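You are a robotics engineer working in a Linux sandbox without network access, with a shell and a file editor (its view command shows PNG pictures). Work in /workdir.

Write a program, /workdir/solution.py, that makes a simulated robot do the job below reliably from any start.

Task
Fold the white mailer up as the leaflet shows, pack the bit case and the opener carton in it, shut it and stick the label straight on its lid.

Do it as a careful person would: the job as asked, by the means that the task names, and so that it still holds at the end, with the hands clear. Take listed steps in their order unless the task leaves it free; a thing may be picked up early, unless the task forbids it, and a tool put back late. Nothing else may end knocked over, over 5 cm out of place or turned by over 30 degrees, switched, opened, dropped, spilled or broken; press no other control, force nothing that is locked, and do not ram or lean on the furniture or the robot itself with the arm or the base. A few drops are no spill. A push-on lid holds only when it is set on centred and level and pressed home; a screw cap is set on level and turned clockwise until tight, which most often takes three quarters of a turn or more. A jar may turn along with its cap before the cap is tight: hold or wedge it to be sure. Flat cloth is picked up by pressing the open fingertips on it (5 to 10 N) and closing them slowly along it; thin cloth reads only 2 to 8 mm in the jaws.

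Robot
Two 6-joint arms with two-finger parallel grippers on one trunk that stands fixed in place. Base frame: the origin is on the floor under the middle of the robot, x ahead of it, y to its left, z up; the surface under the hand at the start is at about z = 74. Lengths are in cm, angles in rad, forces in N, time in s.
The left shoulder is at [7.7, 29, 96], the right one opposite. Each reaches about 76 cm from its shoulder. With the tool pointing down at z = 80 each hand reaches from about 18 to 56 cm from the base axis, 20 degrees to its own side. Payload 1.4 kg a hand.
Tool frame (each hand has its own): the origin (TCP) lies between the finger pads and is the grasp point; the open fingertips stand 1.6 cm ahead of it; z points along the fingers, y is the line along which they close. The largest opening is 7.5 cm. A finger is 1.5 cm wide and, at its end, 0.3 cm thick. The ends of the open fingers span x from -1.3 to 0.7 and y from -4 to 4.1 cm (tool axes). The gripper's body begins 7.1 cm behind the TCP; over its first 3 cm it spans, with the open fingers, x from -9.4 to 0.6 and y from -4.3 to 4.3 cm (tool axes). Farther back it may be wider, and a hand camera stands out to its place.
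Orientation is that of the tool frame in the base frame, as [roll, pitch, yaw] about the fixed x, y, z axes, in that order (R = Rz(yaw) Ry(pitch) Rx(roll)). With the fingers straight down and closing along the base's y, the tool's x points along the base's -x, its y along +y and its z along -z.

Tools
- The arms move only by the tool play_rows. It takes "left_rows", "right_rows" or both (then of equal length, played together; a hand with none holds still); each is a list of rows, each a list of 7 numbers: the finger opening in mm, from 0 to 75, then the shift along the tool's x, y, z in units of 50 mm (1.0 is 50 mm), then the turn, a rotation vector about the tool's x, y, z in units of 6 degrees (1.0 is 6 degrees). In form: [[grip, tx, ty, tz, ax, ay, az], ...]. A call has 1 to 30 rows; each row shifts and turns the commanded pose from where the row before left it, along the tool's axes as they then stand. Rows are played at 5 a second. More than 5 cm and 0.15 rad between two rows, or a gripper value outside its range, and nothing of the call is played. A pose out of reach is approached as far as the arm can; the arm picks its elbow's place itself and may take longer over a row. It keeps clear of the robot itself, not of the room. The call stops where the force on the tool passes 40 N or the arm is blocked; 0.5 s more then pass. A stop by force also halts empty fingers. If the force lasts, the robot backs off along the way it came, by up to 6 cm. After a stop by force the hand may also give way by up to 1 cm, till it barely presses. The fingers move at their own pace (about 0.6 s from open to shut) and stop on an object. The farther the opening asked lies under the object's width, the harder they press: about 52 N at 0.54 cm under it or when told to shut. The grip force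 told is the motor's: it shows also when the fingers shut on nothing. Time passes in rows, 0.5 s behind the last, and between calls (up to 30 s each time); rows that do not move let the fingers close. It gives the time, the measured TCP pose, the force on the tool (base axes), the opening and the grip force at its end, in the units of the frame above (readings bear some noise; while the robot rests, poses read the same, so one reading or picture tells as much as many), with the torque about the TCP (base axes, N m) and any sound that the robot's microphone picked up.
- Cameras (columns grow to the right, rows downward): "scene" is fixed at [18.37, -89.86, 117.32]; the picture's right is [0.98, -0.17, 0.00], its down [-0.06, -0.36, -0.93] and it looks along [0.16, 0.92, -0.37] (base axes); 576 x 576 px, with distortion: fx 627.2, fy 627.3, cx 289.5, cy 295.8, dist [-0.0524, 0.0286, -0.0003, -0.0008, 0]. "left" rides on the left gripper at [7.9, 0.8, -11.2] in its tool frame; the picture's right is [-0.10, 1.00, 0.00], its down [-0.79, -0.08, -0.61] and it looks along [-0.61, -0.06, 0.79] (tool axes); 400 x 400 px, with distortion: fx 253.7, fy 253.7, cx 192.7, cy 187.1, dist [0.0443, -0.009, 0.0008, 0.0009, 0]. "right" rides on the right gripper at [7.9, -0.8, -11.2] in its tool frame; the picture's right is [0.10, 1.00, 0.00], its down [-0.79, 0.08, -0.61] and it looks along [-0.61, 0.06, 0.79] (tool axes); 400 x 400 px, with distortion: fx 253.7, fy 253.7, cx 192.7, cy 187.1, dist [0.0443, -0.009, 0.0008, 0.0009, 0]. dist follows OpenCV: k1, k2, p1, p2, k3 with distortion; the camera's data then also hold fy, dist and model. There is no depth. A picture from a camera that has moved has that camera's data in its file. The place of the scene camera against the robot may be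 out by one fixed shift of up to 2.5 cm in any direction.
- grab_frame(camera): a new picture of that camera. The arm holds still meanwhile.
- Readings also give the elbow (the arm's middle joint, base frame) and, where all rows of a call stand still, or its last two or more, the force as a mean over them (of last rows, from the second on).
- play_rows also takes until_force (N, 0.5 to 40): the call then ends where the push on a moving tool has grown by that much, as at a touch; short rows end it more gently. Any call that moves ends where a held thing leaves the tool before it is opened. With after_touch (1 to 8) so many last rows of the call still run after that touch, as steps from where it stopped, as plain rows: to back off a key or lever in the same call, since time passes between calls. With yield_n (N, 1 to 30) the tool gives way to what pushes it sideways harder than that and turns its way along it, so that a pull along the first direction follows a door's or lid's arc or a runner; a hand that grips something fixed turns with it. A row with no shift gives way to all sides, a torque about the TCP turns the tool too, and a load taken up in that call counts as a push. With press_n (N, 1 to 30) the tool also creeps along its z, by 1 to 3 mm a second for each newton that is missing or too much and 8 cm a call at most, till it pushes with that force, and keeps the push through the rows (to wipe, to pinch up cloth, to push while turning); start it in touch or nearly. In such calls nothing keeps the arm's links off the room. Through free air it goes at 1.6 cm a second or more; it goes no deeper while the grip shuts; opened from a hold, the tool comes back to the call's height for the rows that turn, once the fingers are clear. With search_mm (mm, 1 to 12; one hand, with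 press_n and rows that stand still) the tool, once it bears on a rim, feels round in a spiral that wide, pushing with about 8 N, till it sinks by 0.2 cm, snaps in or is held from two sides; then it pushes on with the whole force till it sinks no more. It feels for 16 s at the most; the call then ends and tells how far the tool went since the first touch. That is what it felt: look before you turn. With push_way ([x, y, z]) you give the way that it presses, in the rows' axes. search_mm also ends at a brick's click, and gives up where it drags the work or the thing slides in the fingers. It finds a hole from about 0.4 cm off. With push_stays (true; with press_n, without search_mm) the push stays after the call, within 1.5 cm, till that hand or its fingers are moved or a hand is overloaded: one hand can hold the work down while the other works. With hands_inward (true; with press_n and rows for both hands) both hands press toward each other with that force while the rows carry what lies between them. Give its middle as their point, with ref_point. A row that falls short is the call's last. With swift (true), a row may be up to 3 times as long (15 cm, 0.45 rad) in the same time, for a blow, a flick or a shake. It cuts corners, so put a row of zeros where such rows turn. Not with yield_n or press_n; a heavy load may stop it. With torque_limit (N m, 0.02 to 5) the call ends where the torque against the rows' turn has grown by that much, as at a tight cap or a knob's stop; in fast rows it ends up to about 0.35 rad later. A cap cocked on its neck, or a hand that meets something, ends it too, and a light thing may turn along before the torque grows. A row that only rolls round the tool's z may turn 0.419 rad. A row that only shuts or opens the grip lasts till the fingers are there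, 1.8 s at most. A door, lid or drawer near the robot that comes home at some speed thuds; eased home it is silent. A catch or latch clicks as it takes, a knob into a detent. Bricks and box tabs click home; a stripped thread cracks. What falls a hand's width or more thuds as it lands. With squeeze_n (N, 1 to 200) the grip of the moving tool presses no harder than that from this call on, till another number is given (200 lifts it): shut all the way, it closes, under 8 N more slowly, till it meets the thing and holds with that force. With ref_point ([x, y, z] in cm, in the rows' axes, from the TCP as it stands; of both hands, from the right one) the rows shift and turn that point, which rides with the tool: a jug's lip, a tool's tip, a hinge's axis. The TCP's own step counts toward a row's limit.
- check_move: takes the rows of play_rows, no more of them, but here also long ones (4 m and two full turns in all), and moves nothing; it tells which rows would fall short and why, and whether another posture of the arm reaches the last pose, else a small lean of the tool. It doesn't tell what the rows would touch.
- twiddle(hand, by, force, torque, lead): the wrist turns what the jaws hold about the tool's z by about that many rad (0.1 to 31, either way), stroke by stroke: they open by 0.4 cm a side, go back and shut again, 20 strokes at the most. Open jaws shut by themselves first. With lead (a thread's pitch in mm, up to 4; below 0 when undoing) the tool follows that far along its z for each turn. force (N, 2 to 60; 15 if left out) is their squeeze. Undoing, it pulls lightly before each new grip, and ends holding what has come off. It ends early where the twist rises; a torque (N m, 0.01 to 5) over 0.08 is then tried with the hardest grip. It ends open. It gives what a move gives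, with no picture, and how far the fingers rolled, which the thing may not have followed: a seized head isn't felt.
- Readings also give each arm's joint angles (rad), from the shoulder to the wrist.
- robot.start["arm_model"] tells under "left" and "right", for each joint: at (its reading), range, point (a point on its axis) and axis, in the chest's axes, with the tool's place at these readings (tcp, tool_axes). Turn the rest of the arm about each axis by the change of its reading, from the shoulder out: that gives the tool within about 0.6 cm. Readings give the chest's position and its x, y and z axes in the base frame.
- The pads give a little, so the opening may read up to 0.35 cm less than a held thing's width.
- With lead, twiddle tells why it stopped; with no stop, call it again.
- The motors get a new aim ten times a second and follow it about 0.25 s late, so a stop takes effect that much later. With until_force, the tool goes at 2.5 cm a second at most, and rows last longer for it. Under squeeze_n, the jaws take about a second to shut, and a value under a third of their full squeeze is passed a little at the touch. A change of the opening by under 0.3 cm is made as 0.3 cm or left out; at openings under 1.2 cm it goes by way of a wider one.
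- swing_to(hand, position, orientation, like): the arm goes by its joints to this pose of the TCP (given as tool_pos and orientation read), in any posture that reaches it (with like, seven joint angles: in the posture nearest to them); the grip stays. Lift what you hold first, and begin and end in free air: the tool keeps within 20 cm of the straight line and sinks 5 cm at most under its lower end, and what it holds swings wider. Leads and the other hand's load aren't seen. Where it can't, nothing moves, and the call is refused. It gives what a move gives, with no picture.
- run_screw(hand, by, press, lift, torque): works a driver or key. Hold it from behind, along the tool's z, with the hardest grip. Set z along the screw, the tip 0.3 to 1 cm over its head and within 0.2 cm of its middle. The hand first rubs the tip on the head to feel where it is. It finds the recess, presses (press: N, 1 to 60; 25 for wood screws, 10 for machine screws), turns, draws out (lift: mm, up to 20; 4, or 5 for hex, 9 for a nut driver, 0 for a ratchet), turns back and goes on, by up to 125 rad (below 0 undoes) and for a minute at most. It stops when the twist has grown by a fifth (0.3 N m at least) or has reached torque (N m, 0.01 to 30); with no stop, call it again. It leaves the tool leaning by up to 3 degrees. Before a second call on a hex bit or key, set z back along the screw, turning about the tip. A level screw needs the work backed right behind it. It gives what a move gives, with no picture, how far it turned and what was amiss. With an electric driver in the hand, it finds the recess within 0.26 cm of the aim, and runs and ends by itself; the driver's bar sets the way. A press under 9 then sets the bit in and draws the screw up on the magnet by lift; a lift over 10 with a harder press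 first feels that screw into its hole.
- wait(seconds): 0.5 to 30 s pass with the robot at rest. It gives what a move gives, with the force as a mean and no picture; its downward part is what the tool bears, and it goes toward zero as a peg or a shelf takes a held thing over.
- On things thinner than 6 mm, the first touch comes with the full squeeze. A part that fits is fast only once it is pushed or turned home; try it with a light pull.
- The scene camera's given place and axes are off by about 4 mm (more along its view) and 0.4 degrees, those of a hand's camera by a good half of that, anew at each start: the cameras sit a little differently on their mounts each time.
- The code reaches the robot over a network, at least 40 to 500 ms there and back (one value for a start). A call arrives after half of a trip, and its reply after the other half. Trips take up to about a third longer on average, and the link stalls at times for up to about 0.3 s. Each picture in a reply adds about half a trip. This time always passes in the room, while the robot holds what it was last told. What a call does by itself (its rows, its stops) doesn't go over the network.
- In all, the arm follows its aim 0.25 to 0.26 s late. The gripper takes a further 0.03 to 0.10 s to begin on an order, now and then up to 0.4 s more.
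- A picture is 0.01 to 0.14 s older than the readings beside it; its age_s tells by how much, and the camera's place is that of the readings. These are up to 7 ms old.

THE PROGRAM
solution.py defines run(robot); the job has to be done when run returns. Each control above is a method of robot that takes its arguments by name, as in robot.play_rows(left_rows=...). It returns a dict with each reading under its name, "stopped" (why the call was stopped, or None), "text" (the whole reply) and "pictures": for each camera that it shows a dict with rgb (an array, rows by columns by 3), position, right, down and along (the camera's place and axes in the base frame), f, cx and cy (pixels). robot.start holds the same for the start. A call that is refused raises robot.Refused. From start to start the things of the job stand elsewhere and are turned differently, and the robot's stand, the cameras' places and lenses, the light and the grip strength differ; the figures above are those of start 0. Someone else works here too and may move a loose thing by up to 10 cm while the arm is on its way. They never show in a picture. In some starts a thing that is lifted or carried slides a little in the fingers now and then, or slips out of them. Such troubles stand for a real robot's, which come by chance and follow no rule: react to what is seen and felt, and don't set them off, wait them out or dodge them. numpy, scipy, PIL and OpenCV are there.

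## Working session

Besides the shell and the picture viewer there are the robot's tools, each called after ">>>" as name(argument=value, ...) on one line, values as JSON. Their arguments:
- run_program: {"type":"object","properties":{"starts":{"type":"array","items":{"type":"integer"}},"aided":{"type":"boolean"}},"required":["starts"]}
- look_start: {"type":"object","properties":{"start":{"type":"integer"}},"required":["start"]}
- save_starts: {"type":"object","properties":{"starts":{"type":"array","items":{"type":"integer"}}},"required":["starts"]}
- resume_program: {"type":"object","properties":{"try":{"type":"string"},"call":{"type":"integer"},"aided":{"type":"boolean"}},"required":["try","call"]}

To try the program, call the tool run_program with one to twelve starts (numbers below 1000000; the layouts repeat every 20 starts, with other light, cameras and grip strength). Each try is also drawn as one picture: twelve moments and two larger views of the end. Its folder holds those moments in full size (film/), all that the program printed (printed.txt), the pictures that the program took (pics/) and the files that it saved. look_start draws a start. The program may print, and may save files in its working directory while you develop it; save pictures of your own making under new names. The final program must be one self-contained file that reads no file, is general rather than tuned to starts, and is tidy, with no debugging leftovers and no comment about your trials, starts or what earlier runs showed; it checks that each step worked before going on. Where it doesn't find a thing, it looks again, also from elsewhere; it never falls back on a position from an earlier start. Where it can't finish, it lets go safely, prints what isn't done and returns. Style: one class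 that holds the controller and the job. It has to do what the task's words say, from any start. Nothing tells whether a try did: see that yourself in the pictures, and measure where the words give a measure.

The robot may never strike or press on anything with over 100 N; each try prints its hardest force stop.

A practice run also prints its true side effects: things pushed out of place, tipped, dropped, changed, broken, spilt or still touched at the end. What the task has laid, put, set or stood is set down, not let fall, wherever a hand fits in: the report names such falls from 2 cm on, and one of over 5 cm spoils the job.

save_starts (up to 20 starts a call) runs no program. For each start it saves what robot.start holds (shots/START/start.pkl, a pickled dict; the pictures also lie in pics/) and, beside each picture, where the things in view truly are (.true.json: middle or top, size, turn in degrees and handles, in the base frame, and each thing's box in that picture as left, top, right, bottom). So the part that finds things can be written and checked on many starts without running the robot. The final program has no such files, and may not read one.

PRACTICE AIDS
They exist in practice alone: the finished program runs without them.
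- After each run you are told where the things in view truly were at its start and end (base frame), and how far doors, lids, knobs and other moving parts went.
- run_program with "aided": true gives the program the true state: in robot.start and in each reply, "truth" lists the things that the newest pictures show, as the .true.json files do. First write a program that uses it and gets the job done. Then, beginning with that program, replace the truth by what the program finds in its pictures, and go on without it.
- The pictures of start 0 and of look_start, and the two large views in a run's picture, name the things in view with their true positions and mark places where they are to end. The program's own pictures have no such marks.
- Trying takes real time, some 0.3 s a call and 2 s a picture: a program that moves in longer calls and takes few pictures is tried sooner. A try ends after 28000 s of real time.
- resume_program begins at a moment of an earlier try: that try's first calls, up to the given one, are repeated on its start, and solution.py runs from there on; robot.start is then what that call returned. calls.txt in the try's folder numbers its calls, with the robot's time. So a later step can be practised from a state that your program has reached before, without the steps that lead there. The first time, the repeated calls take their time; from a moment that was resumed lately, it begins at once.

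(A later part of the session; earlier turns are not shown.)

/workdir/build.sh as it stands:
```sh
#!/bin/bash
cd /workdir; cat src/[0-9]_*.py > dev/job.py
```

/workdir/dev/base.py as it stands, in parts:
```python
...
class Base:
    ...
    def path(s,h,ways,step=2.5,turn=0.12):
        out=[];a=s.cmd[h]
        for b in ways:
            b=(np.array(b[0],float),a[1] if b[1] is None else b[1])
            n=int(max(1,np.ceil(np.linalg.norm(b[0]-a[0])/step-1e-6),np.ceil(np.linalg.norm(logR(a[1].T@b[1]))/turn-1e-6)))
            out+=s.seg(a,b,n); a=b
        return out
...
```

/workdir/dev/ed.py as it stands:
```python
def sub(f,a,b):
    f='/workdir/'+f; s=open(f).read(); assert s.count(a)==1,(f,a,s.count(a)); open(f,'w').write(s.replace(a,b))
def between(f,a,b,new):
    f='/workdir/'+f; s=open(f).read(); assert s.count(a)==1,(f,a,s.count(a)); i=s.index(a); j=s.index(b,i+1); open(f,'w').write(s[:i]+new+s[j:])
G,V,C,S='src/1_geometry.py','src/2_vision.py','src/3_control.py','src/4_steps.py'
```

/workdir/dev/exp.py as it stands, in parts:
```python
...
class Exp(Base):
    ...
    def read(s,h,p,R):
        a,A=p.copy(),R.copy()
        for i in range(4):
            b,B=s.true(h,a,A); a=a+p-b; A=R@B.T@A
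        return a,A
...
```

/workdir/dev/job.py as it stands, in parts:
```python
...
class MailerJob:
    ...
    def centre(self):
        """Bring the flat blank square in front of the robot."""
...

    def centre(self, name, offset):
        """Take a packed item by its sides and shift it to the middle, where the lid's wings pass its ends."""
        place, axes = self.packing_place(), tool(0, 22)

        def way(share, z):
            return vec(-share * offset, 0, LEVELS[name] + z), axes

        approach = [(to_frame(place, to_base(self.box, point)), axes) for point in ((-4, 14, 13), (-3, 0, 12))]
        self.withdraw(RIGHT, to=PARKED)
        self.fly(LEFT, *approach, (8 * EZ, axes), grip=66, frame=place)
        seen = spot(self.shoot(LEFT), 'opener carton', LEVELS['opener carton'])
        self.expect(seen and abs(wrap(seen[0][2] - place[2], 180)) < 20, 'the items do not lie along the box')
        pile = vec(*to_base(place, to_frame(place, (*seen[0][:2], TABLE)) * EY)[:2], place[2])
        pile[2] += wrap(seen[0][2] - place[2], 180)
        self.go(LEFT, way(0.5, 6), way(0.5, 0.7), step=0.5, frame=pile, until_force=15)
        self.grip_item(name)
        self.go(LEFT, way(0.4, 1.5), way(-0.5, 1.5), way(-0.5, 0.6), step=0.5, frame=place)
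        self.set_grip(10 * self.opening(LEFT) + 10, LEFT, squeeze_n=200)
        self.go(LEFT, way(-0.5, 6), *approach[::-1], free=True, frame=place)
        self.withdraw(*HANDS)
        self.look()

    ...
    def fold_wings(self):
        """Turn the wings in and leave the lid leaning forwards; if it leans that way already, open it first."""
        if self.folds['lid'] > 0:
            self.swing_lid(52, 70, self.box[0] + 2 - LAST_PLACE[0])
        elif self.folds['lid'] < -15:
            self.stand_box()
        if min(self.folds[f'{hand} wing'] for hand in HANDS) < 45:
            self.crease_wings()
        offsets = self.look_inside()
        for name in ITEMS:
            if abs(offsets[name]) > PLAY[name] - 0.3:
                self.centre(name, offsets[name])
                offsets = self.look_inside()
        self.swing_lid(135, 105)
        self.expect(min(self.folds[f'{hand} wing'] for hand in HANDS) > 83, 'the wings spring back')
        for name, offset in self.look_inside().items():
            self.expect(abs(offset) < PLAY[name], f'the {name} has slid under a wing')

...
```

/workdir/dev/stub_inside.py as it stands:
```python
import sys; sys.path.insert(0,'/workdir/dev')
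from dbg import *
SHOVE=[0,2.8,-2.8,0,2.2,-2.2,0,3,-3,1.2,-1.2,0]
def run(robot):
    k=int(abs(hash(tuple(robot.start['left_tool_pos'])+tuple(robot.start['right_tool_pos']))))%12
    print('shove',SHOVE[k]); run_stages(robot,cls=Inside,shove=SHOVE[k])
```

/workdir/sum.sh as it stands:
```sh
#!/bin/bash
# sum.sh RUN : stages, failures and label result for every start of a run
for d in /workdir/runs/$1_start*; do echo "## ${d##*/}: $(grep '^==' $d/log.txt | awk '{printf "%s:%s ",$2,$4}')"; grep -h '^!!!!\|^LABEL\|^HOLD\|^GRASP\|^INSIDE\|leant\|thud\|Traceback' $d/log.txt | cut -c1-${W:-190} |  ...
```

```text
truly, parts that move: white mailer right outer wall turns from 90 (shut) to 0 (open) degrees: -0 at the start, -0 to -0 on the way, -0 at the end; white mailer right front ear turns from 90 (shut) to 0 (open) degrees: -0 at the start, -0 to -0 on the way, -0 at the end; white mailer right wall top turns from 90 (shut) to 0 (open) degrees: 0 at the start, 0 to 0 on the way, 0 at the end; white mailer front wall turns from 90 (shut) to 0 (open) degrees: 0 at the start, 0 to 0 on the way, 0 at the end; white mailer right inner wall turns from 90 (shut) to 0 (open) degrees: 0 at the start, 0 to 0 on the way, 0 at the end; white mailer right back ear turns from 90 (shut) to 0 (open) degrees: 0 at the start, 0 to 0 on the way, 0 at the end; white mailer back wall turns from 90 (shut) to 0 (open) degrees: -0 at the start, -0 to -0 on the way, -0 at the end; white mailer left inner wall turns from 90 (shut) to 0 (open) degrees: 0 at the start, 0 to 0 on the way, 0 at the end
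shove 0
CRASH square TypeError("MailerJob.centre() missing 2 required positional arguments: 'name' and 'offset'")

start 228: the program ran to its end; ended at 78 s after 57 calls; force stops 0; side effects: none; picture: runs/147_start228/film.png
truly, at the start (base frame, cm): white mailer middle [32.5, -19.2, 74.1], turned -97.0 degrees; bit case middle [27.9, 25.7, 74.9], turned 101.0 degrees; white mailer inside top [32.9, -19.3, 74.3], turned -97.0 degrees; opener carton middle [44.0, 16.5, 74.9], turned -174.0 degrees; label middle [36.6, -44.3, 81.5], turned -97.0 degrees; white mailer left inner wall middle [34.8, 0.0, 74.1], turned to 0.0 degrees (shut 90.0, open 0.0); white mailer left wall top middle [34.4, -3.4, 74.1], turned to 0.0 degrees (shut 90.0, open 0.0); white mailer left front ear middle [25.5, -6.9, 74.1], turned to -0.0 degrees (shut 90.0, open 0.0); white mailer right outer wall middle [31.0, -31.6, 74.1], turned to -0.0 degrees (shut 90.0, open 0.0); white mailer left outer wall middle [34.0, -6.8, 74.1], turned to -0.0 degrees (shut 90.0, open 0.0); white mailer front wall middle [24.1, -18.2, 74.1], turned to 0.0 degrees (shut 90.0, open 0.0); white mailer right front ear middle [22.8, -29.5, 74.1], turned to -0.0 degrees (shut 90.0, open 0.0); white mailer right wall top middle [30.6, -35.1, 74.1], turned to 0.0 degrees (shut 90.0, open 0.0); white mailer back wall middle [41.0, -20.2, 74.1], turned to -0.0 degrees (shut 90.0, open 0.0); white mailer right back ear middle [39.5, -31.5, 74.1], turned to 0.0 degrees (shut 90.0, open 0.0); white mailer right inner wall middle [30.2, -38.5, 74.1], turned to 0.0 degrees (shut 90.0, open 0.0)
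truly, at the end (base frame, cm): white mailer middle [32.5, -19.2, 74.1], turned -97.0 degrees; bit case middle [34.3, 35.0, 74.9], turned 180.0 degrees; white mailer inside top [32.9, -19.3, 74.3], turned -97.0 degrees; opener carton middle [50.7, 35.2, 74.9], turned 180.0 degrees; label middle [36.6, -44.3, 81.5], turned -97.0 degrees; white mailer back wall middle [41.0, -20.2, 74.1], turned to -0.0 degrees (shut 90.0, open 0.0); white mailer lid middle [49.3, -21.2, 74.1], turned to -0.0 degrees (shut 90.0, open 0.0); white mailer right lid wing middle [48.1, -31.7, 74.1], turned to 0.0 degrees (shut 90.0, open 0.0); white mailer right back ear middle [39.5, -31.5, 74.1], turned to 0.0 degrees (shut 90.0, open 0.0); white mailer tuck flap middle [57.3, -22.2, 74.1], turned to -0.0 degrees (shut 90.0, open 0.0); white mailer left lid wing middle [50.6, -10.8, 74.1], turned to 0.0 degrees (shut 90.0, open 0.0); white mailer right outer wall middle [31.0, -31.6, 74.1], turned to -0.0 degrees (shut 90.0, open 0.0); white mailer left back ear middle [42.2, -8.9, 74.1], turned to 0.0 degrees (shut 90.0, open 0.0); white mailer right wall top middle [30.6, -35.1, 74.1], turned to 0.0 degrees (shut 90.0, open 0.0); label feeder middle [40.9, -44.8, 77.7], turned -97.0 degrees; white mailer right inner wall middle [30.2, -38.5, 74.1], turned to 0.0 degrees (shut 90.0, open 0.0)
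truly, parts that move: white mailer left inner wall turns from 90 (shut) to 0 (open) degrees: 0 at the start, 0 to 0 on the way, 0 at the end; white mailer left wall top turns from 90 (shut) to 0 (open) degrees: 0 at the start, 0 to 0 on the way, 0 at the end; white mailer left front ear turns from 90 (shut) to 0 (open) degrees: -0 at the start, -0 to -0 on the way, -0 at the end; white mailer right outer wall turns from 90 (shut) to 0 (open) degrees: -0 at the start, -0 to -0 on the way, -0 at the end; white mailer left outer wall turns from 90 (shut) to 0 (open) degrees: -0 at the start, -0 to -0 on the way, -0 at the end; white mailer front wall turns from 90 (shut) to 0 (open) degrees: 0 at the start, 0 to 0 on the way, 0 at the end; white mailer right front ear turns from 90 (shut) to 0 (open) degrees: -0 at the start, -0 to -0 on the way, -0 at the end; white mailer right wall top turns from 90 (shut) to 0 (open) degrees: 0 at the start, 0 to 0 on the way, 0 at the end
shove 2.2
CRASH square TypeError("MailerJob.centre() missing 2 required positional arguments: 'name' and 'offset'")

start 230: the program ran to its end; ended at 61 s after 41 calls; force stops 0; side effects: none; picture: runs/147_start230/film.png
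truly, at the start (base frame, cm): white mailer middle [27.8, -0.1, 74.1], turned -93.0 degrees; bit case middle [35.4, 36.3, 74.9], turned 27.0 degrees; white mailer inside top [28.2, -0.1, 74.3], turned -93.0 degrees; opener carton middle [41.3, 25.1, 74.9], turned -177.0 degrees; label middle [36.3, -41.9, 81.5], turned -75.0 degrees; white mailer right back ear middle [35.7, -11.9, 74.1], turned to 0.0 degrees (shut 90.0, open 0.0); white mailer right outer wall middle [27.2, -12.6, 74.1], turned to -0.0 degrees (shut 90.0, open 0.0); white mailer right wall top middle [27.1, -16.1, 74.1], turned to 0.0 degrees (shut 90.0, open 0.0); white mailer right inner wall middle [26.9, -19.5, 74.1], turned to 0.0 degrees (shut 90.0, open 0.0); white mailer back wall middle [36.4, -0.5, 74.1], turned to -0.0 degrees (shut 90.0, open 0.0); white mailer left wall top middle [28.6, 15.9, 74.1], turned to 0.0 degrees (shut 90.0, open 0.0); white mailer right lid wing middle [44.3, -11.4, 74.1], turned to 0.0 degrees (shut 90.0, open 0.0); white mailer left outer wall middle [28.4, 12.4, 74.1], turned to -0.0 degrees (shut 90.0, open 0.0); white mailer left inner wall middle [28.8, 19.3, 74.1], turned to 0.0 degrees (shut 90.0, open 0.0); white mailer right front ear middle [18.9, -11.1, 74.1], turned to -0.0 degrees (shut 90.0, open 0.0); white mailer left back ear middle [36.8, 10.8, 74.1], turned to 0.0 degrees (shut 90.0, open 0.0)
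truly, at the end (base frame, cm): white mailer middle [27.8, -0.1, 74.1], turned -93.0 degrees; bit case middle [35.4, 36.3, 74.9], turned 27.0 degrees; white mailer inside top [28.2, -0.1, 74.3], turned -93.0 degrees; opener carton middle [51.0, 35.2, 74.9], turned 179.0 degrees; label middle [36.3, -41.9, 81.5], turned -75.0 degrees; white mailer right lid wing middle [44.3, -11.4, 74.1], turned to 0.0 degrees (shut 90.0, open 0.0); white mailer right back ear middle [35.7, -11.9, 74.1], turned to 0.0 degrees (shut 90.0, open 0.0); white mailer right wall top middle [27.1, -16.1, 74.1], turned to 0.0 degrees (shut 90.0, open 0.0); white mailer lid middle [44.8, -0.9, 74.1], turned to -0.0 degrees (shut 90.0, open 0.0); white mailer right inner wall middle [26.9, -19.5, 74.1], turned to 0.0 degrees (shut 90.0, open 0.0); white mailer right outer wall middle [27.2, -12.6, 74.1], turned to -0.0 degrees (shut 90.0, open 0.0); white mailer back wall middle [36.4, -0.5, 74.1], turned to -0.0 degrees (shut 90.0, open 0.0); white mailer tuck flap middle [52.8, -1.3, 74.1], turned to -0.0 degrees (shut 90.0, open 0.0); label feeder middle [40.5, -40.8, 77.7], turned -75.0 degrees; white mailer left lid wing middle [45.3, 9.6, 74.1], turned to 0.0 degrees (shut 90.0, open 0.0); white mailer left inner wall middle [28.8, 19.3, 74.1], turned to 0.0 degrees (shut 90.0, open 0.0)
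truly, parts that move: white mailer right back ear turns from 90 (shut) to 0 (open) degrees: 0 at the start, 0 to 0 on the way, 0 at the end; white mailer right outer wall turns from 90 (shut) to 0 (open) degrees: -0 at the start, -0 to -0 on the way, -0 at the end; white mailer right wall top turns from 90 (shut) to 0 (open) degrees: 0 at the start, 0 to 0 on the way, 0 at the end; white mailer right inner wall turns from 90 (shut) to 0 (open) degrees: 0 at the start, 0 to 0 on the way, 0 at the end; white mailer back wall turns from 90 (shut) to 0 (open) degrees: -0 at the start, -0 to -0 on the way, -0 at the end; white mailer left wall top turns from 90 (shut) to 0 (open) degrees: 0 at the start, 0 to 0 on the way, 0 at the end; white mailer right lid wing turns from 90 (shut) to 0 (open) degrees: 0 at the start, 0 to 0 on the way, 0 at the end; white mailer left outer wall turns from 90 (shut) to 0 (open) degrees: -0 at the start, -0 to -0 on the way, -0 at the end
shove 2.8
CRASH square TypeError("MailerJob.centre() missing 2 required positional arguments: 'name' and 'offset'")

start 231: the program ran to its end; ended at 33 s after 27 calls; force stops 0; side effects: none; picture: runs/147_start231/film.png
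truly, at the start (base frame, cm): white mailer middle [37.8, 2.7, 74.1], turned -87.0 degrees; bit case middle [37.4, 34.9, 74.9], turned -164.0 degrees; white mailer inside top [38.2, 2.7, 74.3], turned -87.0 degrees; opener carton middle [54.1, 35.6, 74.9], turned -175.0 degrees; label middle [50.2, -30.5, 81.5], turned -74.0 degrees; white mailer right front ear middle [29.9, -9.1, 74.1], turned to -0.0 degrees (shut 90.0, open 0.0); white mailer front wall middle [29.3, 2.3, 74.1], turned to 0.0 degrees (shut 90.0, open 0.0); white mailer right outer wall middle [38.4, -9.8, 74.1], turned to -0.0 degrees (shut 90.0, open 0.0); white mailer right wall top middle [38.5, -13.3, 74.1], turned to 0.0 degrees (shut 90.0, open 0.0); white mailer right inner wall middle [38.7, -16.7, 74.1], turned to 0.0 degrees (shut 90.0, open 0.0); white mailer left front ear middle [28.8, 13.6, 74.1], turned to -0.0 degrees (shut 90.0, open 0.0); white mailer right back ear middle [46.7, -8.3, 74.1], turned to 0.0 degrees (shut 90.0, open 0.0); white mailer back wall middle [46.3, 3.1, 74.1], turned to -0.0 degrees (shut 90.0, open 0.0); white mailer left outer wall middle [37.2, 15.1, 74.1], turned to -0.0 degrees (shut 90.0, open 0.0); white mailer left wall top middle [37.0, 18.6, 74.1], turned to 0.0 degrees (shut 90.0, open 0.0); white mailer left back ear middle [45.6, 14.4, 74.1], turned to 0.0 degrees (shut 90.0, open 0.0)
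truly, at the end (base frame, cm): white mailer middle [37.8, 2.7, 74.1], turned -87.0 degrees; bit case middle [37.4, 34.9, 74.9], turned -164.0 degrees; white mailer inside top [38.2, 2.7, 74.3], turned -87.0 degrees; opener carton middle [54.1, 35.6, 74.9], turned -175.0 degrees; label middle [50.2, -30.5, 81.5], turned -74.0 degrees; white mailer right back ear middle [46.7, -8.3, 74.1], turned to 0.0 degrees (shut 90.0, open 0.0); white mailer right wall top middle [38.5, -13.3, 74.1], turned to 0.0 degrees (shut 90.0, open 0.0); white mailer right lid wing middle [55.2, -7.0, 74.1], turned to 0.0 degrees (shut 90.0, open 0.0); white mailer right inner wall middle [38.7, -16.7, 74.1], turned to 0.0 degrees (shut 90.0, open 0.0); white mailer right outer wall middle [38.4, -9.8, 74.1], turned to -0.0 degrees (shut 90.0, open 0.0); label feeder middle [54.3, -29.3, 77.7], turned -74.0 degrees; white mailer back wall middle [46.3, 3.1, 74.1], turned to -0.0 degrees (shut 90.0, open 0.0); white mailer lid middle [54.7, 3.5, 74.1], turned to -0.0 degrees (shut 90.0, open 0.0); white mailer right front ear middle [29.9, -9.1, 74.1], turned to -0.0 degrees (shut 90.0, open 0.0); white mailer left inner wall middle [36.9, 22.1, 74.1], turned to 0.0 degrees (shut 90.0, open 0.0); white mailer left wall top middle [37.0, 18.6, 74.1], turned to 0.0 degrees (shut 90.0, open 0.0)
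truly, parts that move: white mailer right front ear turns from 90 (shut) to 0 (open) degrees: -0 at the start, -0 to -0 on the way, -0 at the end; white mailer front wall turns from 90 (shut) to 0 (open) degrees: 0 at the start, 0 to 0 on the way, 0 at the end; white mailer right outer wall turns from 90 (shut) to 0 (open) degrees: -0 at the start, -0 to -0 on the way, -0 at the end; white mailer right wall top turns from 90 (shut) to 0 (open) degrees: 0 at the start, 0 to 0 on the way, 0 at the end; white mailer right inner wall turns from 90 (shut) to 0 (open) degrees: 0 at the start, 0 to 0 on the way, 0 at the end; white mailer left front ear turns from 90 (shut) to 0 (open) degrees: -0 at the start, -0 to -0 on the way, -0 at the end; white mailer right back ear turns from 90 (shut) to 0 (open) degrees: 0 at the start, 0 to 0 on the way, 0 at the end; white mailer back wall turns from 90 (shut) to 0 (open) degrees: -0 at the start, -0 to -0 on the way, -0 at the end
shove -2.2
CRASH square TypeError("MailerJob.centre() missing 2 required positional arguments: 'name' and 'offset'")

start 233: the program ran to its end; ended at 72 s after 57 calls; force stops 0; side effects: none; picture: runs/147_start233/film.png
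truly, at the start (base frame, cm): white mailer middle [29.1, -16.5, 74.1], turned -91.0 degrees; bit case middle [28.8, 18.5, 74.9], turned -10.0 degrees; white mailer inside top [29.5, -16.5, 74.3], turned -91.0 degrees; opener carton middle [45.7, 14.4, 74.9], turned 13.0 degrees; label middle [41.2, -51.6, 81.5], turned -70.0 degrees; white mailer left inner wall middle [29.3, 2.9, 74.1], turned to 0.0 degrees (shut 90.0, open 0.0); white mailer left wall top middle [29.3, -0.5, 74.1], turned to 0.0 degrees (shut 90.0, open 0.0); white mailer left outer wall middle [29.2, -4.0, 74.1], turned to -0.0 degrees (shut 90.0, open 0.0); white mailer left front ear middle [20.8, -5.0, 74.1], turned to -0.0 degrees (shut 90.0, open 0.0); white mailer right outer wall middle [28.9, -29.0, 74.1], turned to -0.0 degrees (shut 90.0, open 0.0); white mailer left back ear middle [37.6, -5.2, 74.1], turned to 0.0 degrees (shut 90.0, open 0.0); white mailer right wall top middle [28.9, -32.5, 74.1], turned to 0.0 degrees (shut 90.0, open 0.0); white mailer right back ear middle [37.3, -28.0, 74.1], turned to 0.0 degrees (shut 90.0, open 0.0); white mailer right front ear middle [20.5, -27.8, 74.1], turned to -0.0 degrees (shut 90.0, open 0.0); white mailer right inner wall middle [28.8, -35.9, 74.1], turned to 0.0 degrees (shut 90.0, open 0.0); white mailer back wall middle [37.6, -16.6, 74.1], turned to -0.0 degrees (shut 90.0, open 0.0)
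truly, at the end (base frame, cm): white mailer middle [29.1, -16.5, 74.1], turned -91.0 degrees; bit case middle [35.5, 35.3, 74.9], turned 0.0 degrees; white mailer inside top [29.5, -16.5, 74.3], turned -91.0 degrees; opener carton middle [51.1, 35.4, 74.9], turned -1.0 degrees; label middle [41.2, -51.6, 81.5], turned -70.0 degrees; white mailer right lid wing middle [45.9, -27.3, 74.1], turned to 0.0 degrees (shut 90.0, open 0.0); white mailer right back ear middle [37.3, -28.0, 74.1], turned to 0.0 degrees (shut 90.0, open 0.0); white mailer lid middle [46.0, -16.7, 74.1], turned to -0.0 degrees (shut 90.0, open 0.0); white mailer back wall middle [37.6, -16.6, 74.1], turned to -0.0 degrees (shut 90.0, open 0.0); white mailer tuck flap middle [54.0, -16.8, 74.1], turned to -0.0 degrees (shut 90.0, open 0.0); white mailer right outer wall middle [28.9, -29.0, 74.1], turned to -0.0 degrees (shut 90.0, open 0.0); white mailer right wall top middle [28.9, -32.5, 74.1], turned to 0.0 degrees (shut 90.0, open 0.0); white mailer left lid wing middle [46.2, -6.2, 74.1], turned to 0.0 degrees (shut 90.0, open 0.0); white mailer right inner wall middle [28.8, -35.9, 74.1], turned to 0.0 degrees (shut 90.0, open 0.0); white mailer left back ear middle [37.6, -5.2, 74.1], turned to 0.0 degrees (shut 90.0, open 0.0); white mailer right front ear middle [20.5, -27.8, 74.1], turned to -0.0 degrees (shut 90.0, open 0.0)
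truly, parts that move: white mailer left inner wall turns from 90 (shut) to 0 (open) degrees: 0 at the start, 0 to 0 on the way, 0 at the end; white mailer left wall top turns from 90 (shut) to 0 (open) degrees: 0 at the start, 0 to 0 on the way, 0 at the end; white mailer left outer wall turns from 90 (shut) to 0 (open) degrees: -0 at the start, -0 to -0 on the way, -0 at the end; white mailer left front ear turns from 90 (shut) to 0 (open) degrees: -0 at the start, -0 to -0 on the way, -0 at the end; white mailer right outer wall turns from 90 (shut) to 0 (open) degrees: -0 at the start, -0 to -0 on the way, -0 at the end; white mailer left back ear turns from 90 (shut) to 0 (open) degrees: 0 at the start, 0 to 0 on the way, 0 at the end; white mailer right wall top turns from 90 (shut) to 0 (open) degrees: 0 at the start, 0 to 0 on the way, 0 at the end; white mailer right back ear turns from 90 (shut) to 0 (open) degrees: 0 at the start, 0 to 0 on the way, 0 at the end
shove 0
CRASH square TypeError("MailerJob.centre() missing 2 required positional arguments: 'name' and 'offset'")
```

```bash
cd /workdir && cp dev/final_140.py solution.py && R=$(ls runs | sed 's/_.*//' | sort -n | tail -1) && echo $R && N=16 ./sum.sh $R | grep -v '^HOLD\|^GRASP' | sed 's/array//g' | cut -c1-200
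```

```text
147
## 147_start213: prepare:0 clear:19 square:55 
## 147_start214: prepare:0 clear:19 square:43 
## 147_start224: prepare:0 clear:19 square:27 
## 147_start226: prepare:0 clear:19 square:27 
## 147_start227: prepare:0 clear:19 square:55 
## 147_start228: prepare:0 clear:19 square:57 
## 147_start230: prepare:0 clear:19 square:41 
## 147_start231: prepare:0 clear:19 square:27 
## 147_start232: prepare:0 clear:19 square:27 
## 147_start233: prepare:0 clear:19 square:57 
```

```bash
cd /workdir && python3 - <<'E'
import sys; sys.path.insert(0,'dev')
from ed import *
sub(S,"def centre(self, name, offset):","def centre_item(self, name, offset):")
sub(S,"self.centre(name, offsets[name])","self.centre_item(name, offsets[name])")
E
./build.sh && cat > dev/lint.py <<'E'
import ast,collections,re,sys
src=open('/workdir/dev/job.py').read(); t=ast.parse(src)
def names(body):
    for n in body:
        if isinstance(n,(ast.FunctionDef,ast.ClassDef)): yield n.name
        elif isinstance(n,ast.Assign):
            for x in ast.walk(n.targets[0]):
                if isinstance(x,ast.Name): yield x.id
cls=[n for n in t.body if isinstance(n,ast.ClassDef)][0]
top=list(names(t.body)); meth=list(names(cls.body))
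print('dups',[k for l in (top,meth) for k,v in collections.Counter(l).items() if v>1])
stored={n.attr for n in ast.walk(cls) if isinstance(n,ast.Attribute) and isinstance(n.ctx,ast.Store)}
used={n.attr for n in ast.walk(cls) if isinstance(n,ast.Attribute) and isinstance(n.value,ast.Name) and n.value.id=='self' and isinstance(n.ctx,ast.Load)}
print('attr/method clash',stored&set(meth),'unknown',used-stored-set(meth),'unused',[k for k in top+meth if len(re.findall(rf'\b{k}\b',src))<2])
print('long',[i+1 for i,l in enumerate(src.split('\n')) if len(l)>120])
E
python3 dev/lint.py; cp dev/stub_inside.py solution.py
```

```text
dups []
attr/method clash set() unknown set() unused ['__init__']
long []
```

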